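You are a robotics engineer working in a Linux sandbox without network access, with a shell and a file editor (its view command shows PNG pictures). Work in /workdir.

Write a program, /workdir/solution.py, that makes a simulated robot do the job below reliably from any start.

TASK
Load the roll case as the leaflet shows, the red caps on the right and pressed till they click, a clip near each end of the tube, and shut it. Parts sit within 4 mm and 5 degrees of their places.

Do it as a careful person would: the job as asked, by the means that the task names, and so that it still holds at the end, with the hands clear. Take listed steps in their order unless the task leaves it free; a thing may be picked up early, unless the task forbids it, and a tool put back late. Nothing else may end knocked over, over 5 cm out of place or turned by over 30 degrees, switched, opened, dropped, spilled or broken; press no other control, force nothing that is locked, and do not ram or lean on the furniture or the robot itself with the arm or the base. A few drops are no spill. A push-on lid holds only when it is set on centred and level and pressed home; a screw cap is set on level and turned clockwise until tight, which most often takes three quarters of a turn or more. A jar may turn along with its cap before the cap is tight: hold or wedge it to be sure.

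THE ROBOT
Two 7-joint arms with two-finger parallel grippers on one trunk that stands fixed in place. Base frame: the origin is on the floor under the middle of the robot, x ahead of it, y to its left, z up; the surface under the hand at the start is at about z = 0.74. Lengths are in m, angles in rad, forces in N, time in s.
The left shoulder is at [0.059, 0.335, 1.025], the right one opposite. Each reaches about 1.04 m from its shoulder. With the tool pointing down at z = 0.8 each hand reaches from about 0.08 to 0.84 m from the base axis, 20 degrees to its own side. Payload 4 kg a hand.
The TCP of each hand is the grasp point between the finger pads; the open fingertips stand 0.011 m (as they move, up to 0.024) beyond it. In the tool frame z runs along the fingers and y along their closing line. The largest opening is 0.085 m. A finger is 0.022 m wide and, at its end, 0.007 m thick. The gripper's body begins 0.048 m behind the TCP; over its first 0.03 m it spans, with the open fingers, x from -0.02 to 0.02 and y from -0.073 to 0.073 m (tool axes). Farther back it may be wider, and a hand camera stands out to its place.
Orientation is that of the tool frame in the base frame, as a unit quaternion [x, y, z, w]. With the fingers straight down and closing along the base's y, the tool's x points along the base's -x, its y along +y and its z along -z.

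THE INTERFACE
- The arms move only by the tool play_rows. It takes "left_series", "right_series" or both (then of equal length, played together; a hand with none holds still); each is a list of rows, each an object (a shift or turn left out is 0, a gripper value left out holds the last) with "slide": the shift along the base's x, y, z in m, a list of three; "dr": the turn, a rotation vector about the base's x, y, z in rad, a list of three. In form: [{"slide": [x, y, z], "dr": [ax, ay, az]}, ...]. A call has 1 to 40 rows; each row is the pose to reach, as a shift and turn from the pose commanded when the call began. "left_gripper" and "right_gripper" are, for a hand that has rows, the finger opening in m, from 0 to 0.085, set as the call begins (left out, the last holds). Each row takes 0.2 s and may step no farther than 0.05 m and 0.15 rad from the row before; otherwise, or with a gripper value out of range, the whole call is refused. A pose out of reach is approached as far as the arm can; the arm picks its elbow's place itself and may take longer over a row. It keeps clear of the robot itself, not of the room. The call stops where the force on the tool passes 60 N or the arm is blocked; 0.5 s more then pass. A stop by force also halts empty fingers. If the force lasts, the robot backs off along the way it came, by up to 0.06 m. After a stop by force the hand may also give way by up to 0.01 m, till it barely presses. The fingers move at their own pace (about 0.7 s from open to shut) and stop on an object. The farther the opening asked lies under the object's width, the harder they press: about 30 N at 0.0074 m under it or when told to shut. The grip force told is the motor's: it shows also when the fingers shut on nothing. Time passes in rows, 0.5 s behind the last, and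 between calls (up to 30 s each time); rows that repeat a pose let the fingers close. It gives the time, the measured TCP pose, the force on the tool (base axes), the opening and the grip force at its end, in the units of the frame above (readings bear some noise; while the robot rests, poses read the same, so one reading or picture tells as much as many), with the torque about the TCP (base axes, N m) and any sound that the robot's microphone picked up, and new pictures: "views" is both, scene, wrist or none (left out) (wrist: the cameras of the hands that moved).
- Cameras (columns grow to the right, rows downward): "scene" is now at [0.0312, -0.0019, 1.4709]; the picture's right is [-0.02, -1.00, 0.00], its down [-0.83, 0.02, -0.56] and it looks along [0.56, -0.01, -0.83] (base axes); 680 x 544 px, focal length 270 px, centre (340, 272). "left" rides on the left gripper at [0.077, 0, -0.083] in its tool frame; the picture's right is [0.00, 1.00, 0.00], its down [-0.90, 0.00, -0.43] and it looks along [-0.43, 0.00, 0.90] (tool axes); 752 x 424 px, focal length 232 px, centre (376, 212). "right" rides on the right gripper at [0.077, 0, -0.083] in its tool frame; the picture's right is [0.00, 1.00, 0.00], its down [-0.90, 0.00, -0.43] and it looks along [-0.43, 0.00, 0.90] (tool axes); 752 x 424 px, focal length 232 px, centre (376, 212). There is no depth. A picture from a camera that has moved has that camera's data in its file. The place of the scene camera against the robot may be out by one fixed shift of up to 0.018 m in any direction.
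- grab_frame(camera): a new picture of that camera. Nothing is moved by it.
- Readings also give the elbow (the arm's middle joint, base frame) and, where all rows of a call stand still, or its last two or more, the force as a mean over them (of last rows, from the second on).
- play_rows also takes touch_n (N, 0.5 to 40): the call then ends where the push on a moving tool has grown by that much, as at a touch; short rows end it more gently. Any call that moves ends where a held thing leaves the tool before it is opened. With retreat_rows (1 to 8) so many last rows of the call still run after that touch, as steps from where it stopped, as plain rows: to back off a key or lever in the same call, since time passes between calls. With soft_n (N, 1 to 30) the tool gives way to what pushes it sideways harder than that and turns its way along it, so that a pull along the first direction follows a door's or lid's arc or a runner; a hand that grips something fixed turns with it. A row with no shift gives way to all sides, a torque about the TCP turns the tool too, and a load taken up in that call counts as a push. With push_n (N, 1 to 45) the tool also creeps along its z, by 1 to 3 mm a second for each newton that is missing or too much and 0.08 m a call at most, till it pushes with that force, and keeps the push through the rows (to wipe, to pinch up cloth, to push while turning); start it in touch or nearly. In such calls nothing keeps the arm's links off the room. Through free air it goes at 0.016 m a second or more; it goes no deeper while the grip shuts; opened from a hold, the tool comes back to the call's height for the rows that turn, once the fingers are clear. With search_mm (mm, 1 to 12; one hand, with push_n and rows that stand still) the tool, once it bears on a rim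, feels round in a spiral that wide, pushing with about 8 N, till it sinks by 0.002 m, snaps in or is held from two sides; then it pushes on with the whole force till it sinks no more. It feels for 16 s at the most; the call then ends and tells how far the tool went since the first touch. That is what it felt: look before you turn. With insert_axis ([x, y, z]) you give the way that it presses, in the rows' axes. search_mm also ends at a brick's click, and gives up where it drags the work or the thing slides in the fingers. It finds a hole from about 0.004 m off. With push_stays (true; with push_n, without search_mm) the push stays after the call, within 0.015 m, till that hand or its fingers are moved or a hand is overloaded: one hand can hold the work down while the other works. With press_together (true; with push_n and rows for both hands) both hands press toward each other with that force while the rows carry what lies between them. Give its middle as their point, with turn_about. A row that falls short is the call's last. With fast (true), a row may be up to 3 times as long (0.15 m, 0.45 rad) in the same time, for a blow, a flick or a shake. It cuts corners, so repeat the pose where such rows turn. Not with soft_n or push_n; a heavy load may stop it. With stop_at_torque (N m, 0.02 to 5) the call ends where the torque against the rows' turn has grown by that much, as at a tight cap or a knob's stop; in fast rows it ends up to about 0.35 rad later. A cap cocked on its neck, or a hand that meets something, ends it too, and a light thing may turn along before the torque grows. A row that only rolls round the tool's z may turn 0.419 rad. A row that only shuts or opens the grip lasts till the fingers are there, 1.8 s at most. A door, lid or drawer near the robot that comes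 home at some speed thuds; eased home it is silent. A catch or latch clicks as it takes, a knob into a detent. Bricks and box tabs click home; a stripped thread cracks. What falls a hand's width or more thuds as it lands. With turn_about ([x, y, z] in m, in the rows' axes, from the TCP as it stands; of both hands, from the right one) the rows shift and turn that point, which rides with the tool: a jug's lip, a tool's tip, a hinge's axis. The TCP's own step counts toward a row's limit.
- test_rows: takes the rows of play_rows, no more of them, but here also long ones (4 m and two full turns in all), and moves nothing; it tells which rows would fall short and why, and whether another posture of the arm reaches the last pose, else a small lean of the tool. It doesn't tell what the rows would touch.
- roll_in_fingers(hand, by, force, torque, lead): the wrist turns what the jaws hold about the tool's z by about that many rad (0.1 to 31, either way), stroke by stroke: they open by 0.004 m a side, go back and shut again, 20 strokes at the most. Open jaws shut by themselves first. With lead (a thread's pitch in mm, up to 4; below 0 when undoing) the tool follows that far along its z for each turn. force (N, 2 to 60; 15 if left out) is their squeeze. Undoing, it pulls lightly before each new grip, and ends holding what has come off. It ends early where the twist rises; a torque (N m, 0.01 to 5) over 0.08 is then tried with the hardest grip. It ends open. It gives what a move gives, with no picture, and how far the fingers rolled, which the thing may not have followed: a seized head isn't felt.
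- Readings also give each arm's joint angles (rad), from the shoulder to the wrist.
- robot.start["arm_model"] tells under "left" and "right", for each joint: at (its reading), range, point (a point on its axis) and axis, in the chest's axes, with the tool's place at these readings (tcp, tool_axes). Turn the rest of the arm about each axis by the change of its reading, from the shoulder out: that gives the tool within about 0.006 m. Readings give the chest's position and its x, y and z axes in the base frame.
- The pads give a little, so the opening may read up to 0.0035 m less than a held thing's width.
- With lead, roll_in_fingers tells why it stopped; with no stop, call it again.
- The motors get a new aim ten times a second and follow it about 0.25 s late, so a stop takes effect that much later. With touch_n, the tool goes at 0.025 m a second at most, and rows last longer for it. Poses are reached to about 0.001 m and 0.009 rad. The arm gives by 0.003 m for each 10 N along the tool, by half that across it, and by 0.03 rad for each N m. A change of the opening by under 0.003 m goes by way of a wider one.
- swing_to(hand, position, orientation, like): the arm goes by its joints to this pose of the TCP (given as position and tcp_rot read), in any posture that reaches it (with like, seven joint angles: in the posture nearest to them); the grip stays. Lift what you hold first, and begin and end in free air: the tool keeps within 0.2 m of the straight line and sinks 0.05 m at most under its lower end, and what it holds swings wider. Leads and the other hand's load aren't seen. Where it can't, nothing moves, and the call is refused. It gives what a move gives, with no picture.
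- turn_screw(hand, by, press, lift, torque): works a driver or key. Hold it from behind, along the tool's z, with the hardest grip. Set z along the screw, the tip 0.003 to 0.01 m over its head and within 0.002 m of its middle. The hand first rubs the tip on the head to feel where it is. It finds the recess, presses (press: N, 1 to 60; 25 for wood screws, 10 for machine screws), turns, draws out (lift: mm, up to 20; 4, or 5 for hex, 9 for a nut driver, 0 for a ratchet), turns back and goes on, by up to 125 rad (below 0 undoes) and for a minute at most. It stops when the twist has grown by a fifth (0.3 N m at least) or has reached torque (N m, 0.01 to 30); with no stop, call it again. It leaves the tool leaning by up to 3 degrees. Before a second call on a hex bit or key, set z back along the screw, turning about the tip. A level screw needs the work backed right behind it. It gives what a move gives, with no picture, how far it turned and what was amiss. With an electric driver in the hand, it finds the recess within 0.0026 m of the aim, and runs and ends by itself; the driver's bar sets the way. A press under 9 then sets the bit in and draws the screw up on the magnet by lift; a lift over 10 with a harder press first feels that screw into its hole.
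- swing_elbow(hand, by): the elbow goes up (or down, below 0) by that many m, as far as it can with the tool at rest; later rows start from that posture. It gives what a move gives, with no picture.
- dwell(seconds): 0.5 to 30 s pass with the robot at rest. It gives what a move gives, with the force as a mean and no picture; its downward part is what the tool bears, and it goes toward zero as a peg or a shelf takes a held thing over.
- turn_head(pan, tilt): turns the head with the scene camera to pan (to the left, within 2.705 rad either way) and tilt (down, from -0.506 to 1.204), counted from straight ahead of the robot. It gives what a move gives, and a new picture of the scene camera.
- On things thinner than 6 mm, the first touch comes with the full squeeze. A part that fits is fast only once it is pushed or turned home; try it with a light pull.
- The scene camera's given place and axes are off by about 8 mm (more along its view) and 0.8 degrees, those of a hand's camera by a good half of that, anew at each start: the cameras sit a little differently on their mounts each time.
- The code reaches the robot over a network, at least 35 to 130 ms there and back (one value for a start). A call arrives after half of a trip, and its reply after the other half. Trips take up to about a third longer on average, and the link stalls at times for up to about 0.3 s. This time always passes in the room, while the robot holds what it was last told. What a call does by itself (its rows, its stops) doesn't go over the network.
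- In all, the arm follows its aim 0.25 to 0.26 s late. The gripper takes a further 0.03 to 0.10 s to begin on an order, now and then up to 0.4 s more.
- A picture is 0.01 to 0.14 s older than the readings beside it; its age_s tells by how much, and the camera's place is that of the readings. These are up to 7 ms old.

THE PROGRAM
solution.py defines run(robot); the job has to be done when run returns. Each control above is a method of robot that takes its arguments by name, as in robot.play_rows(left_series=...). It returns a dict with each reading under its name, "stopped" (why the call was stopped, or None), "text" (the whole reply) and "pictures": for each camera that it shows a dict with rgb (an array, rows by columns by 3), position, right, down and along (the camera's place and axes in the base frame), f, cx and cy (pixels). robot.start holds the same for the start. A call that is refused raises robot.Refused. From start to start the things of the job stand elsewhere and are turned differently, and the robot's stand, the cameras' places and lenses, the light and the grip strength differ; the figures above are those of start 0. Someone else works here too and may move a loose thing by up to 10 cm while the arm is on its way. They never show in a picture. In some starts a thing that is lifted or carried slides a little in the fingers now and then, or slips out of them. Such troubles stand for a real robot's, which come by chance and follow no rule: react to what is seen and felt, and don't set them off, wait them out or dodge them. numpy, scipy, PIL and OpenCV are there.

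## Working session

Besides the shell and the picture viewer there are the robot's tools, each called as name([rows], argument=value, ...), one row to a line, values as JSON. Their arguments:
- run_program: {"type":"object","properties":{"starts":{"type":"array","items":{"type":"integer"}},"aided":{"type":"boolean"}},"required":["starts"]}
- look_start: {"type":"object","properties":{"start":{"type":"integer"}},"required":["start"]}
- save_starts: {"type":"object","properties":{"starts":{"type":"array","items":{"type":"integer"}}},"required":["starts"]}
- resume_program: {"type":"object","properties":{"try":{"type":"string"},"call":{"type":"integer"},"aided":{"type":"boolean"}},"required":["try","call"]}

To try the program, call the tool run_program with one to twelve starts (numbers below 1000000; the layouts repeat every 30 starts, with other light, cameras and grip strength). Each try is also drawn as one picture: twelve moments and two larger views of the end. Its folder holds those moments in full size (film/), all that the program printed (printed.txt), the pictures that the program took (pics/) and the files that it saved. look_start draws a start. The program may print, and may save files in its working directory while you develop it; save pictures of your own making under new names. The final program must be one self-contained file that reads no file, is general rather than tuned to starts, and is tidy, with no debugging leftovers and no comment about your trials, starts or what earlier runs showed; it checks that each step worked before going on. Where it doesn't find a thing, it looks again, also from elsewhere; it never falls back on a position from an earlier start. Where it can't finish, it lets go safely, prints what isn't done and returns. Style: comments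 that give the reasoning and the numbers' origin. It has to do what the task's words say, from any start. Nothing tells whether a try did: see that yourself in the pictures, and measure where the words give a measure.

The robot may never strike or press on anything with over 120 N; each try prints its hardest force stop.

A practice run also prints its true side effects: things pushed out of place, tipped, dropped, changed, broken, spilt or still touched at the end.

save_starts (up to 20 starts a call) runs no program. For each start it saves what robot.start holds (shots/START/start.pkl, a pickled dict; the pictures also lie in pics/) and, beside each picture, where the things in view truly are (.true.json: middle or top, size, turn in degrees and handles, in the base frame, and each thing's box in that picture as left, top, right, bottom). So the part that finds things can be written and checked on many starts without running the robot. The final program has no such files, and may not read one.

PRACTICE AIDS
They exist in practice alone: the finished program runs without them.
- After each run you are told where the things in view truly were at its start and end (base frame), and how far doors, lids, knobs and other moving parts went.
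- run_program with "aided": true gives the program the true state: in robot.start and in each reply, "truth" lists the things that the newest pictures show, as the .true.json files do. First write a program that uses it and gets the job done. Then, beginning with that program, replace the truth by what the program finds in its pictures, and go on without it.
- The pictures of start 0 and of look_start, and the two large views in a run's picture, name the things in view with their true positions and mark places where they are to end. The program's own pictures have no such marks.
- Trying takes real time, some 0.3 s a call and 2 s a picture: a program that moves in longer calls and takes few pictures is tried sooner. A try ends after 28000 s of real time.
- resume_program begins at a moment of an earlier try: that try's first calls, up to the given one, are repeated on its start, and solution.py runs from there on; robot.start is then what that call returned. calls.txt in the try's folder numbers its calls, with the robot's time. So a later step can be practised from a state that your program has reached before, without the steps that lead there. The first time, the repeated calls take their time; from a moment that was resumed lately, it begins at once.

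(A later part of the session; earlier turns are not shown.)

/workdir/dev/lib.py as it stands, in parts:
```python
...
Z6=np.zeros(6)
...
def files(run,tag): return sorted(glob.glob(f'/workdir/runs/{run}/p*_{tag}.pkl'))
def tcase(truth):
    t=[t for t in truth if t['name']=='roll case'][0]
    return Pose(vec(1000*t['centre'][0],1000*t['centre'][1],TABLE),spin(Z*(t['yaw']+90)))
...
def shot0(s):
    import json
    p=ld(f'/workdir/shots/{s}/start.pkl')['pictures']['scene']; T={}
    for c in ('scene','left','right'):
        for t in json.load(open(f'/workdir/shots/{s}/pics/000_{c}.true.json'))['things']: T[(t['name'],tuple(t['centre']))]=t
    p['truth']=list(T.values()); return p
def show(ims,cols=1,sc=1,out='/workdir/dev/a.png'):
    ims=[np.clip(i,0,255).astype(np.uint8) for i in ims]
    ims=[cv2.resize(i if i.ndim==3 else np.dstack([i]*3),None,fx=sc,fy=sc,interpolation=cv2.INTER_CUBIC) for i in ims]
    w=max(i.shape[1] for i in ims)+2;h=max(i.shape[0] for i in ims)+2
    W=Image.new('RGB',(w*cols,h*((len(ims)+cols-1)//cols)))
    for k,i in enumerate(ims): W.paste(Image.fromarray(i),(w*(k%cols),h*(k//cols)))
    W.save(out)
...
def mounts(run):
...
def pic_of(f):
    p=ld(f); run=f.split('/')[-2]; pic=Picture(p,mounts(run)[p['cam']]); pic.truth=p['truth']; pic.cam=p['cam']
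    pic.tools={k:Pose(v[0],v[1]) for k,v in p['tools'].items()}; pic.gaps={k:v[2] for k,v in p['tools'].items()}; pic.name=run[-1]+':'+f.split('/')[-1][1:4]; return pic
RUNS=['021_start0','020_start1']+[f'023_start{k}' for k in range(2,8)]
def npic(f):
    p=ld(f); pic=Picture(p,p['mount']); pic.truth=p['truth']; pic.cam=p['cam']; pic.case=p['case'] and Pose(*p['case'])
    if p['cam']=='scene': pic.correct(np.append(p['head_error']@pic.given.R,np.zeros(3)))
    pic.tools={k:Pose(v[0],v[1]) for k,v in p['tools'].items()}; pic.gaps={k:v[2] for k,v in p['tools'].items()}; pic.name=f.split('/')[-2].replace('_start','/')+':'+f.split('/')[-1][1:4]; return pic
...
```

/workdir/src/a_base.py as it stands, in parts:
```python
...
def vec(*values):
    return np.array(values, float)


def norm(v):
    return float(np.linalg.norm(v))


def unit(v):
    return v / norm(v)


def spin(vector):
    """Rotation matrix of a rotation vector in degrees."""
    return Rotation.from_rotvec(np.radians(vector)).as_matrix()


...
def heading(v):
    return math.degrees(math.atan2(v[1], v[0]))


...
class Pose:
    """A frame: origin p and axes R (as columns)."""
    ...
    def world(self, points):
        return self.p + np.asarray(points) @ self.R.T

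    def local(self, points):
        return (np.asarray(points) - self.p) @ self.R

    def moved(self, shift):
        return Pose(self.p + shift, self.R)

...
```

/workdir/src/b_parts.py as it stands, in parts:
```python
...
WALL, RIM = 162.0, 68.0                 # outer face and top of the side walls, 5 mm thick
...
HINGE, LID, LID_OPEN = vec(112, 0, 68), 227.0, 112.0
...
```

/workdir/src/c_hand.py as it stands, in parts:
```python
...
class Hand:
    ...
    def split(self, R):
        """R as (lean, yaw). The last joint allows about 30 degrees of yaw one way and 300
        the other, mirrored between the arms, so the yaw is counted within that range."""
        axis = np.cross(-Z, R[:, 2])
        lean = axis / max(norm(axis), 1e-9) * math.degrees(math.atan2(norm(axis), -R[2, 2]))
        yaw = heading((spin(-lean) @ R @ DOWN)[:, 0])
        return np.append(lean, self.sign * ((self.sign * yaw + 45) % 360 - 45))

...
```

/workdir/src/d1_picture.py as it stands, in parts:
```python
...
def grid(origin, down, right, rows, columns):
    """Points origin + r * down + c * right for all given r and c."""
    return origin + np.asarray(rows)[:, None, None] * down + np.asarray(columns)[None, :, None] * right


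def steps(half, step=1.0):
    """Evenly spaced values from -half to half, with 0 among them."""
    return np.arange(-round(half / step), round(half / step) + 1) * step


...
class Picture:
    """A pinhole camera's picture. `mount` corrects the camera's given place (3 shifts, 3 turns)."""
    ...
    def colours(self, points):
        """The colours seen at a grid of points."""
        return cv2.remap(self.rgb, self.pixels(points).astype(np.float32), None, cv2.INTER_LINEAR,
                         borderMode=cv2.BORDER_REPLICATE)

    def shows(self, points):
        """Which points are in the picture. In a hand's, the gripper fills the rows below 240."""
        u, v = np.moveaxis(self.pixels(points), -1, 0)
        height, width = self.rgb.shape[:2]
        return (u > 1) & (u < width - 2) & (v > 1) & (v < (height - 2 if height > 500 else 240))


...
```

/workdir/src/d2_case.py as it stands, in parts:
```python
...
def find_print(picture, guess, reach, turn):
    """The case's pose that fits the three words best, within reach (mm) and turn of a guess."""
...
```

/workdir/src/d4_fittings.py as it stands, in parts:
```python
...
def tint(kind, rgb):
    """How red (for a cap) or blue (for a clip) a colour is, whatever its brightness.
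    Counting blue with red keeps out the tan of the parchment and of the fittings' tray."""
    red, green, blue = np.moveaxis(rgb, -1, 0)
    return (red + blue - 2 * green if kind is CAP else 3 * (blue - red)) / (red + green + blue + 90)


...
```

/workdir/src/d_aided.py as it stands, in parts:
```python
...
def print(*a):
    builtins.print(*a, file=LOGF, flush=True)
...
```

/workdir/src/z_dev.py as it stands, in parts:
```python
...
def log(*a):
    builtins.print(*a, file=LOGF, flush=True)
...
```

View /workdir/dev/a.png

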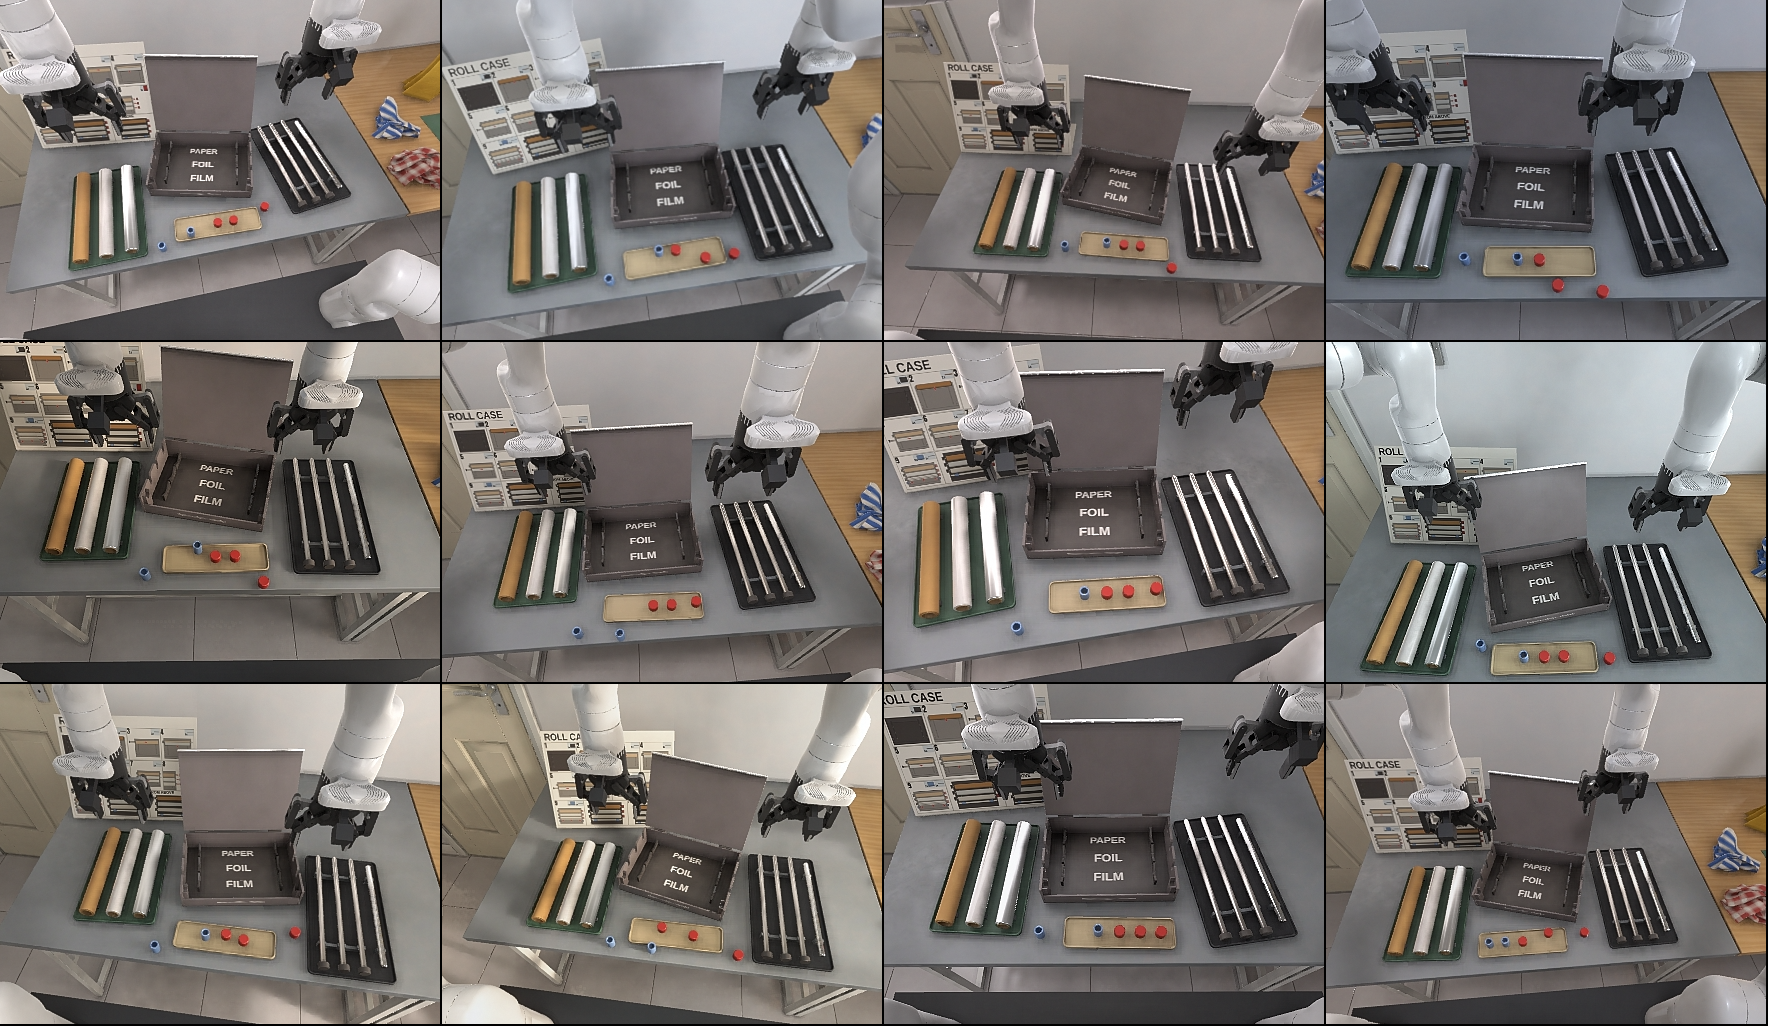

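```bash
cd /workdir; cat >> src/d2_case.py <<'E'


def case_edges():
    """Points on the edges that show from above and in front, loaded or not, and their directions."""
    top = HINGE + spin(Y * LID_OPEN) @ (-X * LID)
    lines = [((-108, -WALL, 0), (-108, WALL, 0)), ((-108, -157, 35), (-108, 157, 35)), (top - Y * WALL, top + Y * WALL)]
    for y in (-WALL, WALL):
        lines += [(HINGE + Y * y, top + Y * y), ((-108, y, 0), (-108, y, RIM))]
        lines += [((a, y, RIM), (b, y, RIM)) for a, b in ((-108, -50), (-24, 8), (34, 66), (92, 108))]
    ends = np.array(lines, float)
    return np.array([(a + (b - a) * share, unit(b - a)) for a, b in ends
                     for share in np.arange(3, norm(b - a), 7) / norm(b - a)]).transpose(1, 0, 2)


def fit_case(pictures, guess, reach, turn):
    """The case's pose, within reach (mm) and turn of a guess, that puts its outline on edges,
    and how well it does. Each round searches a third as far as the one before."""
    points, directions = case_edges()
    best = 0.0, guess
    while True:
        step = max(reach / 36, min(reach / 6, 1.5))
        shifts = grid(0, X, Y, steps(reach, step), steps(reach, step)).reshape(-1, 1, 3)
        for case in [Pose(best[1].p, best[1].R @ spin(Z * angle)) for angle in steps(turn, step / 2)]:
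            fit = 0.0
            for picture in pictures:
                spots = case.world(points)
                along = picture.pixels(spots + directions @ case.R.T) - picture.pixels(spots)
                normal = along[:, ::-1] * (1, -1) / np.hypot(*along.T)[:, None]
                pixels = picture.pixels(spots + shifts)
                a, b = (cv2.remap(picture.rgb, (pixels + normal * d).astype(np.float32), None, cv2.INTER_LINEAR) for d in (-1, 1))
                edge = np.sqrt(np.minimum(np.linalg.norm(a - b, axis=2), 40))
                seen = picture.shows(spots)
                fit += edge[:, seen].sum(1) / max(seen.sum(), 1) / len(pictures)
            best = max(best, (fit.max(), case.moved(shifts[fit.argmax(), 0])), key=lambda entry: entry[0])
        if step < 0.4:
            return best[::-1]
        reach, turn = step * 1.5, step * 0.75
E
cat > dev/t16.py <<'E'
exec(open('/workdir/dev/lib.py').read())
rng=np.random.default_rng(0)
for f in files('026_start2','scene_*')+files('026_start2','right_laid')+files('026_start2','*_heldrod')[:2]+files('026_start2','right_presscap'):
    pic=npic(f); t=tcase(pic.truth) if any(x['name']=='roll case' for x in pic.truth) else pic.case
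    sc=pic.cam=='scene'
    g=Pose(t.p+np.append(rng.uniform(-1,1,2)*(80 if sc else 6),0),t.R@spin(Z*rng.uniform(-1,1)*(8 if sc else 1.5)))
    t0=time.time(); c,s=fit_case([pic],g,110 if sc else 9,15 if sc else 3)
    print(pic.name,f.split('_')[-1][:-4],t.local(c.p)[:2],round(heading((t.R.T@c.R)[:,0]),2),round(s,2),round(time.time()-t0,1))
E
python dev/t16.py
```

```text
026/2:001 survey [ 6.45 -5.48] 0.2 5.31 9.3
026/2:012 rod [-3.86  0.72] 0.21 5.31 9.6
026/2:018 rod [-3.97  0.68] 0.22 5.3 9.1
026/2:023 rod [-3.74  0.56] 0.16 5.33 8.4
026/2:029 rod [-3.95  0.67] 0.14 5.32 8.7
026/2:034 rod [-3.99  0.68] 0.19 5.3 8.0
026/2:040 rod [-3.81  0.87] 0.09 5.35 6.7
026/2:045 fitting [-3.81  0.81] 0.16 5.33 7.9
026/2:050 fitting [-3.73  0.93] 0.22 5.35 9.1
026/2:055 fitting [-3.88  0.91] 0.21 5.33 6.8
026/2:017 laid [1.1  0.96] -0.16 6.16 0.3
026/2:028 laid [0.4  0.32] -0.19 6.32 0.3
026/2:039 laid [-0.55  0.15] -0.2 5.99 0.2
026/2:060 laid [-1.75  1.17] 0.22 6.09 0.2
026/2:061 laid [0.73 0.71] -0.33 6.12 0.2
026/2:062 laid [0.9  0.88] -0.19 6.15 0.3
026/2:016 heldrod [1.7 1.8] -0.26 5.44 0.2
026/2:022 heldrod [1.32 1.56] -0.2 5.48 0.2
026/2:049 presscap [-2.42 -8.41] -1.09 5.22 0.2
026/2:054 presscap [ 1.34 -0.94] -0.41 4.66 0.2
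026/2:059 presscap [ 0.79 -1.72] -0.29 4.73 0.2
```

```bash
cd /workdir; python - <<'E'
s=open('src/d2_case.py').read()
i=s.index('def case_edges')
s=s[:i]+'''def case_edges():
    """Points on the edges that show from above and in front, loaded or not, and their directions."""
    top = HINGE + spin(Y * LID_OPEN) @ (-X * LID)
    lines = [((-108, -WALL, 0), (-108, WALL, 0)), ((-108, -157, 35), (-108, 157, 35)), (top - Y * WALL, top + Y * WALL)]
    for y in (-WALL, WALL):
        lines += [(HINGE + Y * y, top + Y * y), ((-108, y, 0), (-108, y, RIM))]
        lines += [((a, y, RIM), (b, y, RIM)) for a, b in ((-108, -50), (-24, 8), (34, 66), (92, 108))]
    return np.array([(a + unit(b - a) * run, unit(b - a)) for a, b in np.array(lines, float)
                     for run in np.arange(5, norm(b - a), 12)]).transpose(1, 0, 2)


def fit_case(picture, guess, reach, turn):
    """The case's pose, within reach (mm) and turn of a guess, that puts its outline on edges,
    and how well it does. Each round searches more finely round the best of the one before."""
    points, directions = case_edges()
    slopes = np.dstack(np.gradient(cv2.GaussianBlur(picture.rgb.mean(2), (0, 0), 0.6)))
    best = 0.0, guess
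    for step in (4, 1, 0.25):
        shifts = grid(0, X, Y, steps(reach, step), steps(reach, step)).reshape(-1, 1, 3)
        for case in [Pose(best[1].p, best[1].R @ spin(Z * angle)) for angle in steps(turn, step / 2.5)]:
            spots = case.world(points)
            along = picture.pixels(spots + directions @ case.R.T) - picture.pixels(spots)
            found = cv2.remap(slopes, picture.pixels(spots + shifts).astype(np.float32), None, cv2.INTER_LINEAR)
            crossing = abs(found[..., 0] * along[:, 0] - found[..., 1] * along[:, 1]) / np.hypot(*along.T)
            fit = np.sqrt(np.minimum(crossing, 20)).mean(1)
            if fit.max() > best[0]:
                best = fit.max(), case.moved(shifts[fit.argmax(), 0])
        reach, turn = step * 1.5, step * 0.6
    return best[::-1]
'''
open('src/d2_case.py','w').write(s)
E
cat > dev/t16.py <<'E'
exec(open('/workdir/dev/lib.py').read())
rng=np.random.default_rng(0)
def one(pic,t,name):
    g=Pose(t.p+np.append(rng.uniform(-1,1,2)*70,0),t.R@spin(Z*rng.uniform(-1,1)*10))
    t0=time.time(); c,s=fit_case(pic,g,110,16); dt=time.time()-t0
    worst=max(fit_case(pic,c.moved(c.R@vec(*d,0)),4,1.6)[1] for d in ((22,0),(-22,0),(0,22),(0,-22),(0,40),(0,-40)))
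    print(name,t.local(c.p)[:2].round(1),round(heading((t.R.T@c.R)[:,0]),2),round(s,2),round(worst,2),round(dt,1),end=' | ')
for f in files('026_start2','scene_*')[::2]+files('026_start6','scene_*')[:3]:
    pic=npic(f); one(pic,tcase(pic.truth),pic.name)
print()
for s in range(0,30,1):
    p=shot0(s); one(Picture(p,Z6),tcase(p['truth']),s)
    if s%3==2: print()
E
python dev/t16.py
```

```text
026/2:001 [ 6.1 -4.5] 0.02 3.03 2.79 2.6 | 026/2:018 [-4.   1.7] 0.06 3.04 2.76 3.5 | 026/2:029 [-4.1  1.7] -0.03 3.02 2.74 2.0 | 026/2:040 [-4.1  1.6] 0.05 3.03 2.79 2.1 | 026/2:050 [-4.3  1.6] -0.01 3.02 2.59 2.0 | 026/6:001 [-20.6  -1.6] 0.93 3.61 3.09 2.1 | 026/6:012 [ 24.4 -55.2] 0.87 3.43 2.96 2.1 | 026/6:015 [ 27.1 -56.6] 0.24 3.49 2.91 2.3 | 
0 [ 1.5 -3.3] 1.04 3.2 2.75 2.2 | 1 [ -0.1 -12.6] -0.79 3.76 3.03 2.1 | 2 [18.5 -1.7] 0.8 3.16 2.79 1.9 | 
3 [13.9 30.7] 0.0 3.42 2.73 1.9 | 4 [  5.7 -12.2] 1.18 2.91 2.86 2.0 | 5 [-0.7 16.6] -1.16 3.5 3.08 1.7 | 
6 [-21.    2.1] 1.13 3.41 2.89 1.6 | 7 [ 6.8 -8.3] 0.06 3.34 2.73 1.8 | 8 [15.7  8. ] -0.26 3.17 2.87 1.7 | 
9 [-1.1 12.8] 1.47 2.98 2.67 1.6 | 10 [12.9 -2. ] 0.01 3.44 2.92 2.4 | 11 [ -7.9 -13.3] -0.56 3.42 2.83 2.0 | 
12 [ 7.3 19.4] -1.28 3.37 2.82 1.8 | 13 [ 4.9 -9.6] -0.46 3.26 3.12 1.8 | 14 [10.8 -4.2] -0.5 3.48 3.02 1.6 | 
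15 [-3.1 -5.5] 0.74 3.32 2.69 1.6 | 16 [-32.  -22.2] 1.5 3.11 2.96 1.9 | 17 [6.3 1.4] -1.3 3.58 2.97 1.9 | 
18 [-11.2  -7.3] -0.95 3.6 3.01 1.9 | 19 [ 0.4 -8.5] 0.12 3.24 2.76 1.9 | 20 [ 3.8 14.6] 0.62 3.58 2.99 2.5 | 
21 [-3.4 -1.4] -0.62 2.8 2.82 2.2 | 22 [0.3 0. ] -0.01 2.96 2.92 1.8 | 23 [ 8.8 13.2] -0.96 3.52 2.96 2.0 | 
24 [16.2  8.7] 1.1 3.55 3.05 2.0 | 25 [3.1 3.2] 0.25 2.77 2.47 1.7 | 26 [13.4 12.9] -0.38 3.08 2.98 2.0 | 
27 [ 4.4 -3.8] 1.12 3.14 2.78 1.8 | 28 [ 2.4 -8.4] 1.19 3.81 3.09 2.0 | 29 [-7.7 -7.7] -0.08 3.65 2.87 2.0 | 
```

```bash
cd /workdir; python - <<'E'
s=open('src/d2_case.py').read()
i=s.index('def case_edges')
s=s[:i]+'''def case_outline():
    """Points round the open case as seen from the robot, loaded or not, and the clockwise direction there."""
    top = HINGE + spin(Y * LID_OPEN) @ (-X * (LID - 4))
    lines = [((-108, -WALL, 0), (-108, WALL, 0)), (top + Y * WALL, top - Y * WALL)]
    for side in (1, -1):
        y = side * WALL
        rim = [((a, y, RIM), (b, y, RIM)) for a, b in ((-108, -50), (-24, 8), (34, 66), (92, 108))]
        lines += [line[::side] for line in [((-108, y, 0), (-108, y, RIM)), *rim, (HINGE + Y * y, top + Y * y)]]
    return np.array([(a + unit(b - a) * run, unit(b - a)) for a, b in np.array(lines, float)
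                     for run in np.arange(5, norm(b - a), 10)]).transpose(1, 0, 2)


def fit_case(picture, guess, reach, turn):
    """The case's pose, within reach (mm) and turn of a guess, at which it is darker than what is
    round it, and how clearly. Each round searches more finely about the best of the one before."""
    points, directions = case_outline()
    slopes = np.dstack(np.gradient(cv2.GaussianBlur(picture.rgb.mean(2), (0, 0), 0.6)))
    best = -math.inf, guess
    for step in (4, 1, 0.25):
        shifts = grid(0, X, Y, steps(reach, step), steps(reach, step)).reshape(-1, 1, 3)
        for case in [Pose(best[1].p, best[1].R @ spin(Z * angle)) for angle in steps(turn, step / 2.5)]:
            spots = case.world(points)
            along = picture.pixels(spots + directions @ case.R.T) - picture.pixels(spots)
            found = cv2.remap(slopes, picture.pixels(spots + shifts).astype(np.float32), None, cv2.INTER_LINEAR)
            outward = (found[..., 1] * along[:, 1] - found[..., 0] * along[:, 0]) / np.hypot(*along.T)
            fit = (outward / (abs(outward) + 5)).mean(1)
            if fit.max() > best[0]:
                best = fit.max(), case.moved(shifts[fit.argmax(), 0])
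        reach, turn = step * 1.5, step * 0.6
    return best[::-1]
'''
open('src/d2_case.py','w').write(s)
E
sed -i 's/    print(name,t.local(c.p)\[:2\].round(1)/    e=find_print(pic,t,60,4) if name not in ("026\/2:018","026\/2:029","026\/2:040","026\/2:050") else t\n    print(name,e.local(c.p)[:2].round(1)/' dev/t16.py; python dev/t16.py
```

```text
026/2:001 [-3.9 -1.6] 0.32 0.47 0.31 2.7 | 026/2:018 [-3.4 -1.3] 0.46 0.48 0.31 2.0 | 026/2:029 [-3.3 -1.2] 0.37 0.51 0.3 1.8 | 026/2:040 [-3.3 -1.1] 0.45 0.51 0.31 2.1 | 026/2:050 [-3.4 -1.2] 0.39 0.5 0.31 2.1 | 026/6:001 [-0.8 -3. ] 1.33 0.6 0.5 2.3 | 026/6:012 [-1.6  2.3] -0.13 0.55 0.48 1.9 | 026/6:015 [-1.3  2.4] 0.34 0.53 0.48 1.8 | 
0 [-2.  -4.2] 1.94 0.45 0.36 2.0 | 1 [10.6 -0.2] -0.19 0.46 0.38 1.9 | 2 [ 9. -1.] 2.0 0.34 0.3 1.8 | 
3 [-1.9  2.1] -0.6 0.5 0.42 2.0 | 4 [-3.3  6.9] 1.28 0.43 0.42 2.1 | 5 [-2.3 -6.2] -0.26 0.53 0.4 2.0 | 
6 [ 0.4 -4. ] 1.43 0.54 0.47 1.6 | 7 [-5.2  4.3] -1.34 0.49 0.44 1.6 | 8 [11.8 -2. ] -0.76 0.45 0.39 1.5 | 
9 [-2.8  5.6] 1.27 0.45 0.35 1.5 | 10 [-3.4  2.9] -0.29 0.5 0.44 1.5 | 11 [-1.1 -6.6] 0.44 0.56 0.5 1.6 | 
12 [-0.9 -6. ] -0.88 0.31 0.31 1.7 | 13 [ 8.7 -2.4] -0.96 0.32 0.3 2.0 | 14 [13.9  3.1] 0.2 0.38 0.3 1.9 | 
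15 [ 0.1 -1. ] 0.64 0.56 0.38 2.2 | 16 [-9.2 -4. ] 1.1 0.41 0.38 1.5 | 17 [-1.6 -2. ] -0.9 0.53 0.42 1.7 | 
18 [-1.5  2.9] -1.65 0.6 0.5 1.5 | 19 [-1.8 -6.3] 1.12 0.44 0.35 1.6 | 20 [-2.4 -3. ] 1.02 0.49 0.39 1.5 | 
21 [-10.    6.1] -1.22 0.4 0.37 1.9 | 22 [-1.7 56.9] -0.61 0.45 0.46 1.9 | 23 [-3.1  5.7] -0.86 0.48 0.36 2.0 | 
24 [12.4 -0.2] 2.2 0.41 0.29 1.9 | 25 [-4.6  4.4] -0.05 0.43 0.38 1.9 | 26 [ -2.6 -10.2] -0.58 0.4 0.37 1.6 | 
27 [-4.1  6.6] 0.62 0.43 0.4 1.7 | 28 [-2.4  3.5] -0.51 0.57 0.49 1.8 | 29 [-1.8 -4.1] 0.52 0.53 0.43 1.8 | 
```

```bash
cd /workdir; cat > dev/t17.py <<'E'
exec(open('/workdir/dev/lib.py').read())
points,directions=case_outline()
def scoremap(pic,t,feat,soft,signed=True):
    slopes=np.dstack(np.gradient(cv2.GaussianBlur(feat,(0,0),0.6)))
    shifts=grid(0,X,Y,steps(100,4),steps(100,4)).reshape(-1,1,3); best=None
    for a in steps(6.4,1.6):
        case=Pose(t.p,t.R@spin(Z*a)); spots=case.world(points)
        along=pic.pixels(spots+directions@case.R.T)-pic.pixels(spots)
        f=cv2.remap(slopes,pic.pixels(spots+shifts).astype(np.float32),None,cv2.INTER_LINEAR)
        o=(f[...,1]*along[:,1]-f[...,0]*along[:,0])/np.hypot(*along.T)
        if not signed: o=abs(o)
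        fit=(o/(abs(o)+soft)).mean(1); best=fit if best is None else np.maximum(best,fit)
    d=np.hypot(*shifts[:,0,:2].T)
    return best[d<=13].max(),best[d>28].max()
res={}
for s in range(0,30):
    p=shot0(s); pic=Picture(p,Z6); t=find_print(pic,tcase(p['truth']),60,4); r,g,b=np.moveaxis(pic.rgb,-1,0); grey=pic.rgb.mean(2)
    lid=np.median(pic.colours(grid(t.world(HINGE+spin(Y*112)@(-X*110)),t.R[:,1],t.R@spin(Y*112)@X,steps(120,10),steps(70,10))).reshape(-1,3),0)
    L=np.log(pic.rgb+10)-np.log(lid+10); m=L.mean(2)
    F={'grey':(grey,5),'gb':(grey+3*(g-r),5),'gb6':(grey+6*(g-r),8),'dist':(100*(np.maximum(m,0)+4*np.linalg.norm(L-m[...,None],axis=2)).astype(np.float32),5),'grey2':(grey,2),'grey10':(grey,12)}
    for k,(f,soft) in F.items(): res.setdefault(k,[]).append(np.subtract(*scoremap(pic,t,f,soft)))
for k,v in res.items(): print(k,np.sort(v)[:6].round(2),np.median(v).round(2))
E
python dev/t17.py
cat > dev/t18.py <<'E'
exec(open('/workdir/dev/lib.py').read())
points,directions=case_outline(); ims=[]
for s in (22,12,4,13):
    p=shot0(s); pic=Picture(p,Z6); t=find_print(pic,tcase(p['truth']),60,4); c,_=fit_case(pic,t,12,3); sc=4
    im=cv2.resize(pic.rgb,None,fx=sc,fy=sc,interpolation=cv2.INTER_CUBIC); uv=(pic.pixels(c.world(points))+.5)*sc-.5
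    for u,v in uv: cv2.circle(im,(round(u),round(v)),1,(255,255,0),-1)
    u,v=uv.mean(0).astype(int); ims.append(im[v-380:v+380,u-350:u+350])
show(ims,2)
E
python dev/t18.py
```

```text
grey [-0.05 -0.03 -0.01 -0.01  0.02  0.03] 0.07
gb [0.04 0.07 0.08 0.1  0.11 0.11] 0.16
gb6 [0.09 0.09 0.1  0.12 0.14 0.15] 0.21
dist [0.05 0.07 0.1  0.1  0.11 0.12] 0.2
grey2 [-0.08 -0.04 -0.03 -0.    0.    0.03] 0.08
grey10 [-0.03 -0.02 -0.01 -0.01  0.02  0.02] 0.06
```

View /workdir/dev/a.png

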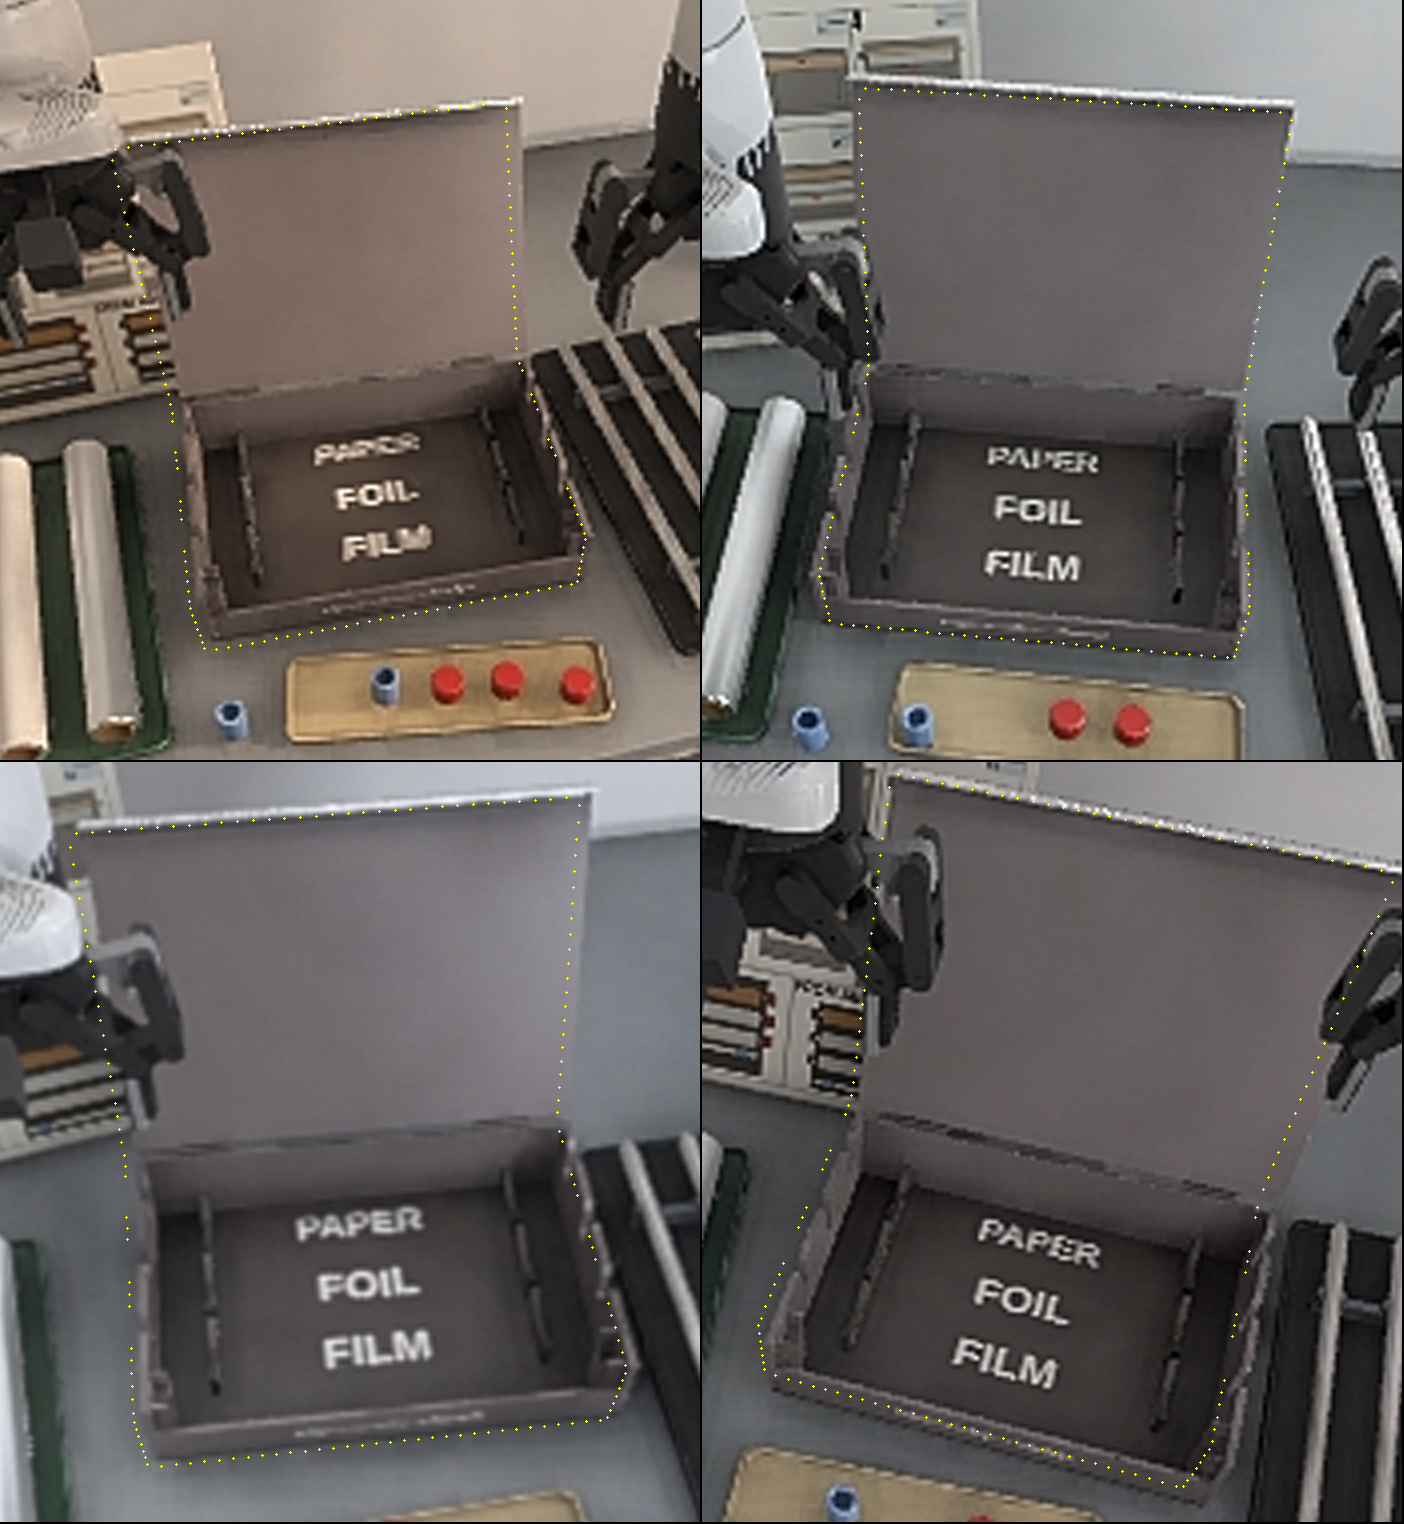

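```bash
cd /workdir; python - <<'E'
s=open('src/d2_case.py').read()
s=s.replace('''    """The case's pose, within reach (mm) and turn of a guess, at which it is darker than what is
    round it, and how clearly. Each round searches more finely about the best of the one before."""
    points, directions = case_outline()
    slopes = np.dstack(np.gradient(cv2.GaussianBlur(picture.rgb.mean(2), (0, 0), 0.6)))
''','''    """The case's pose, within reach (mm) and turn of a guess, at which it is darker and more purple
    than its ground, and how clearly. Each round searches more finely about the best of the last."""
    points, directions = case_outline()
    shown = picture.shows(guess.world(points))
    points, directions = points[shown], directions[shown]
    slopes = np.dstack(np.gradient(cv2.GaussianBlur(picture.rgb @ np.float32([-5, 6, 0]), (0, 0), 0.6)))
''').replace("(abs(outward) + 5)","(abs(outward) + 8)").replace("(HINGE + Y * y, top + Y * y)]]","(HINGE + Y * (y + side), top + Y * (y + side))]]")
open('src/d2_case.py','w').write(s)
E
python dev/t16.py | cut -c1-400
cat > dev/t19.py <<'E'
exec(open('/workdir/dev/lib.py').read())
rng=np.random.default_rng(0)
def one(pic,t):
    g=Pose(t.p+np.append(rng.uniform(-1,1,2)*10,0),t.R@spin(Z*rng.uniform(-1,1)*2))
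    c,s=fit_case(pic,g,16,3.2); print(pic.name,t.local(c.p)[:2].round(1),round(heading((t.R.T@c.R)[:,0]),2),round(s,2),end=' | ')
for f in files('026_start2','right_laid')+files('026_start2','right_heldrod')[:3]:
    pic=npic(f); one(pic,tcase(pic.truth))
print()
for r in RUNS[2:]:
    for f in files(r,'right_cal')[:3]:
        pic=pic_of(f); one(pic,mounts(r)['case'])
    print()
E
python dev/t19.py
```

```text
026/2:001 [-2.4 -1.8] 0.72 0.64 0.46 2.2 | 026/2:018 [-1.9 -1.5] 0.76 0.65 0.49 2.2 | 026/2:029 [-2.  -1.7] 0.67 0.65 0.46 1.8 | 026/2:040 [-1.8 -2.1] 0.75 0.65 0.4 1.8 | 026/2:050 [-1.9 -1.6] 0.49 0.63 0.47 1.8 | 026/6:001 [ 0.2 -2.7] 1.43 0.71 0.57 1.8 | 026/6:012 [-1.1  2.3] -0.03 0.67 0.54 1.9 | 026/6:015 [-1.1  3.1] 0.24 0.64 0.45 1.9 | 
0 [-3.3  2.3] 0.54 0.56 0.43 1.8 | 1 [ 1.1 -0.6] -0.69 0.58 0.46 1.9 | 2 [-0.8 -1.6] 0.8 0.49 0.37 1.8 | 
3 [-1.8  1.1] -0.4 0.6 0.35 1.9 | 4 [-1.6  3. ] 0.18 0.57 0.46 1.8 | 5 [-1.1 -4. ] -0.86 0.61 0.47 1.5 | 
6 [ 0.8 -3.2] 1.23 0.66 0.5 1.5 | 7 [-3.4  2.2] -0.64 0.57 0.41 1.7 | 8 [11.7 -1.8] 0.14 0.54 0.48 1.8 | 
9 [-2.2  2.8] 1.07 0.61 0.51 1.8 | 10 [-2.4  1. ] 0.01 0.68 0.43 1.2 | 11 [-0.6 -4.5] 0.04 0.62 0.52 1.3 | 
12 [ 0.  -4.2] -0.98 0.52 0.37 1.2 | 13 [ 8.6 -2.2] -1.26 0.4 0.35 1.2 | 14 [12.5  0. ] -0.1 0.48 0.44 1.1 | 
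15 [ 0.8 -1.1] 0.74 0.67 0.45 1.7 | 16 [-6.2 -2.2] 2.6 0.46 0.36 2.0 | 17 [-0.9 -2.8] -0.5 0.63 0.4 1.7 | 
18 [-1.   1.6] -1.55 0.71 0.51 1.4 | 19 [-2.8  3.1] -0.48 0.6 0.53 1.4 | 20 [-1.9 -3.2] 1.12 0.6 0.44 1.5 | 
21 [-6.3 -3.8] -1.02 0.42 0.39 1.6 | 22 [-3.5  3.5] -0.11 0.56 0.49 1.4 | 23 [-2.7  4.1] -0.76 0.63 0.51 1.3 | 
24 [11.4 -0.7] 1.6 0.46 0.46 1.3 | 25 [-3.6  2.9] -0.15 0.57 0.4 1.3 | 26 [-2.   2.6] -1.18 0.56 0.37 1.5 | 
27 [-2.8  3.6] 0.52 0.6 0.52 1.4 | 28 [-1.8  1.9] -0.11 0.65 0.55 1.6 | 29 [-0.8 -3.8] 0.52 0.6 0.37 1.6 | 
026/2:017 [-1.5  7.3] -0.64 0.32 | 026/2:028 [-0.9  6.2] -0.25 0.48 | 026/2:039 [-0.7  2.1] -0.13 0.68 | 026/2:060 [-10.9   2.4] -0.29 0.47 | 026/2:061 [  2.7 -15. ] 5.42 0.42 | 026/2:062 [-11.1   1.9] -0.33 0.46 | 026/2:016 [9.5 7.8] -2.49 0.45 | 026/2:022 [ 6.  -1.6] 0.69 0.51 | 026/2:027 [6.6 6.2] -1.51 0.46 | 
2:002 [3.5 1.8] -0.2 0.59 | 2:003 [-0.8  8. ] -0.16 0.54 | 2:004 [-4.2 16.6] 1.14 0.3 | 
3:002 [1.3 4.4] 0.14 0.61 | 3:003 [ 6.7 -8.4] 0.19 0.64 | 3:004 [-15.9  -5.5] 0.37 0.58 | 
4:002 [  2.1 -12.1] -0.21 0.6 | 4:003 [ 8.2 -6.2] 0.05 0.79 | 4:004 [-16.2  -0.7] -0.07 0.54 | 
5:002 [2.  1.1] 0.3 0.57 | 5:003 [ 8. -6.] 0.31 0.69 | 5:004 [-14.8  -5.1] 0.86 0.51 | 
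6:002 [0.7 7.5] -0.01 0.59 | 6:003 [ 6.2 -2.8] 0.26 0.63 | 6:004 [-16.1  -6.1] 0.01 0.57 | 
7:002 [ 1.8 20.6] -0.0 0.54 | 7:003 [-1.4  8.9] 0.08 0.59 | 7:004 [-0.2 -6.1] -0.07 0.41 | 
```

```bash
cd /workdir; cat > dev/t17.py <<'E'
exec(open('/workdir/dev/lib.py').read())
def edges():
    top = HINGE + spin(Y * LID_OPEN) @ (-X * (LID-2))
    lines = [((-108, -WALL, 0), (-108, WALL, 0)), ((-108, -157, 35), (-108, 157, 35)), (top - Y * WALL, top + Y * WALL)]
    for y in (-WALL, WALL):
        lines += [(HINGE + Y * y*1.006, top + Y * y*1.006), ((-108, y, 0), (-108, y, RIM))]
        lines += [((a, y, RIM), (b, y, RIM)) for a, b in ((-108, -50), (-24, 8), (34, 66), (92, 108))]
    return np.array([(a + unit(b - a) * run, unit(b - a)) for a, b in np.array(lines, float)
                     for run in np.arange(4, norm(b - a), 16 if norm(b-a)>300 else 8)]).transpose(1, 0, 2)
points,directions=edges()
def scoremap(pic,t,M,soft):
    F=cv2.GaussianBlur(pic.rgb@np.float32(M).T,(0,0),0.6); slopes=np.dstack(np.gradient(F,axis=(0,1)))
    shifts=grid(0,X,Y,steps(100,4),steps(100,4)).reshape(-1,1,3); best=None
    for a in steps(6.4,1.6):
        case=Pose(t.p,t.R@spin(Z*a)); spots=case.world(points)
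        along=pic.pixels(spots+directions@case.R.T)-pic.pixels(spots)
        f=cv2.remap(slopes,pic.pixels(spots+shifts).astype(np.float32),None,cv2.INTER_LINEAR)
        o=np.linalg.norm(f[...,2:]*along[:,1:]-f[...,:2]*along[:,:1],axis=2)/np.hypot(*along.T)
        fit=(o/(abs(o)+soft)).mean(1); best=fit if best is None else np.maximum(best,fit)
    d=np.hypot(*shifts[:,0,:2].T)
    return best[d<=13].max(),best[d>28].max()
res={}
for s in range(0,30):
    p=shot0(s); pic=Picture(p,Z6); t=find_print(pic,tcase(p['truth']),60,4)
    for k,(M,soft) in {'g3':([[.33,.33,.33],[-3,3,0]],5),'g6':([[.33,.33,.33],[-6,6,0]],8),'g6s':([[.33,.33,.33],[-6,6,0]],4)}.items(): res.setdefault(k,[]).append(np.subtract(*scoremap(pic,t,M,soft)))
for k,v in res.items(): print(k,np.sort(v)[:6].round(2),np.median(v).round(2))
E
python dev/t17.py
```

```text
g3 [0.07 0.09 0.09 0.1  0.1  0.1 ] 0.15
g6 [0.07 0.08 0.09 0.1  0.1  0.1 ] 0.15
g6s [0.08 0.08 0.09 0.09 0.09 0.1 ] 0.14
```

```bash
cd /workdir; python - <<'E'
s=open('src/d2_case.py').read()
i=s.index('def case_outline')
s=s[:i]+'''def case_edges():
    """Points on the edges that show from above and in front, loaded or not, and their directions."""
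    top = HINGE + spin(Y * LID_OPEN) @ (-X * (LID - 2))
    lines = [((-108, -WALL, 0), (-108, WALL, 0)), ((-108, -157, 35), (-108, 157, 35)), (top - Y * WALL, top + Y * WALL)]
    for side in (1, -1):
        y = side * WALL
        lines += [(HINGE + Y * (y + side), top + Y * (y + side)), ((-108, y, 0), (-108, y, RIM))]
        lines += [((a, y, RIM), (b, y, RIM)) for a, b in ((-108, -50), (-24, 8), (34, 66), (92, 108))]
    return np.array([(a + unit(b - a) * run, unit(b - a)) for a, b in np.array(lines, float)
                     for run in np.arange(4, norm(b - a), 16 if a[1] != b[1] else 8)]).transpose(1, 0, 2)


def fit_case(picture, guess, reach, turn):
    """The case's pose, within reach (mm) and turn of a guess, that puts its edges on the picture's,
    and how well it does. Each round searches more finely about the best of the one before."""
    points, directions = case_edges()
    shown = picture.shows(guess.world(points))
    points, directions = points[shown], directions[shown]
    # The lid is as bright as the table; it stands out by its purple tint.
    look = cv2.GaussianBlur(picture.rgb @ np.float32([[0.33, 3], [0.33, -3], [0.33, 0]]), (0, 0), 0.6)
    slopes = np.dstack(np.gradient(look, axis=(0, 1)))
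    best = 0.0, guess
    for step in (4, 1, 0.25):
        shifts = grid(0, X, Y, steps(reach, step), steps(reach, step)).reshape(-1, 1, 3)
        for case in [Pose(best[1].p, best[1].R @ spin(Z * angle)) for angle in steps(turn, step / 2.5)]:
            spots = case.world(points)
            along = picture.pixels(spots + directions @ case.R.T) - picture.pixels(spots)
            found = cv2.remap(slopes, picture.pixels(spots + shifts).astype(np.float32), None, cv2.INTER_LINEAR)
            edge = np.linalg.norm(found[..., :2] * along[:, :1] - found[..., 2:] * along[:, 1:], axis=2) / np.hypot(*along.T)
            fit = (edge / (edge + 5)).mean(1)
            if fit.max() > best[0]:
                best = fit.max(), case.moved(shifts[fit.argmax(), 0])
        reach, turn = step * 1.5, step * 0.6
    return best[::-1]
'''
open('src/d2_case.py','w').write(s)
E
python dev/t16.py | cut -c1-400; python dev/t19.py
```

```text
026/2:001 [1.7 1.9] 0.02 0.68 0.6 4.0 | 026/2:018 [2.2 1.9] 0.06 0.68 0.59 3.4 | 026/2:029 [2.1 1.7] 0.17 0.68 0.59 3.2 | 026/2:040 [1.8 2. ] 0.05 0.68 0.59 3.2 | 026/2:050 [2. 2.] 0.09 0.68 0.6 2.9 | 026/6:001 [-0.9  1.2] 0.63 0.75 0.67 3.2 | 026/6:012 [-0.3  2. ] -0.03 0.72 0.65 2.8 | 026/6:015 [-1.1  2.9] 0.14 0.73 0.64 3.2 | 
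0 [ 0.3 -1. ] 1.54 0.68 0.6 3.0 | 1 [-5.9 -1.2] -0.69 0.73 0.68 2.9 | 2 [1.9 1.8] 0.4 0.66 0.55 3.0 | 
3 [-2.1  0.6] -0.4 0.72 0.64 3.4 | 4 [ 5.3 -0.4] 0.68 0.65 0.64 3.0 | 5 [-2.3 -2. ] -1.16 0.7 0.67 2.9 | 
6 [-0.8  1.9] 1.03 0.72 0.65 2.4 | 7 [-0.1 -1.7] 0.06 0.7 0.61 2.8 | 8 [-5.7 -1.4] -0.26 0.7 0.66 3.0 | 
9 [ 4.8 -0.5] 1.27 0.67 0.62 3.3 | 10 [3.4 1. ] -0.09 0.74 0.67 3.3 | 11 [-1.2 -1.1] -0.76 0.71 0.59 3.1 | 
12 [3. 0.] -1.48 0.71 0.6 3.0 | 13 [1.3 0.2] -0.76 0.66 0.56 3.4 | 14 [2.4 0.7] -0.7 0.71 0.6 2.5 | 
15 [-2.   1.8] 0.24 0.71 0.64 2.2 | 16 [1.5 0.2] 0.9 0.65 0.61 2.4 | 17 [-3.1  1. ] -1.3 0.72 0.63 2.6 | 
18 [ 6.2 -0.6] -1.15 0.72 0.68 2.3 | 19 [-2.7  1.6] -0.18 0.69 0.66 2.4 | 20 [-2.2 -3. ] 0.82 0.71 0.61 2.9 | 
21 [-0.7 -1.5] -0.52 0.63 0.57 2.6 | 22 [ 5.1 -2.3] -0.51 0.68 0.68 2.8 | 23 [3.9 1.3] -0.86 0.72 0.67 3.1 | 
24 [3.1 2.2] 1.0 0.68 0.6 3.1 | 25 [ 1.4 -1.6] 0.15 0.63 0.58 2.8 | 26 [ 4.1 -0.7] -0.68 0.69 0.64 2.4 | 
27 [4.1 2. ] 0.12 0.7 0.65 2.4 | 28 [-2.7 -1.9] 0.89 0.76 0.63 2.3 | 29 [-2.1 -0.9] 0.02 0.71 0.59 2.5 | 
026/2:017 [2.2 1.2] -0.24 0.78 | 026/2:028 [-1.9  0.2] -0.25 0.86 | 026/2:039 [-0.6  0.6] -0.23 0.79 | 026/2:060 [2.7 1.2] -0.29 0.8 | 026/2:061 [4.6 0.6] 0.12 0.78 | 026/2:062 [2.2 0.8] -0.23 0.82 | 026/2:016 [2.7 2. ] -0.29 0.7 | 026/2:022 [2.4 1.7] -0.11 0.73 | 026/2:027 [2. 2.] -0.01 0.68 | 
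2:002 [3.4 0.3] -0.1 0.78 | 2:003 [ 4.2 -5.3] -0.06 0.67 | 2:004 [-0.6 -0.3] -0.46 0.6 | 
3:002 [ 1.9 -4.6] 0.14 0.73 | 3:003 [ 2.1 -6. ] 0.09 0.7 | 3:004 [-15.9  -5.5] 0.47 0.63 | 
4:002 [ 2.6 -0.1] -0.01 0.81 | 4:003 [ 3.5 -0.4] 0.05 0.71 | 4:004 [ 0.1 -0.5] -0.07 0.6 | 
5:002 [ 2.2 -0.4] 0.5 0.81 | 5:003 [ 2.8 -5.8] 0.21 0.71 | 5:004 [8.8 0.3] 0.16 0.59 | 
6:002 [3.1 0.2] -0.01 0.72 | 6:003 [ 6.5 -9. ] -0.24 0.7 | 6:004 [ 0.6 -0.1] 0.11 0.65 | 
7:002 [3.1 0.4] -0.0 0.77 | 7:003 [-0.4 -4.9] -0.02 0.74 | 7:004 [ 0.3 -6.3] 0.03 0.68 | 
```

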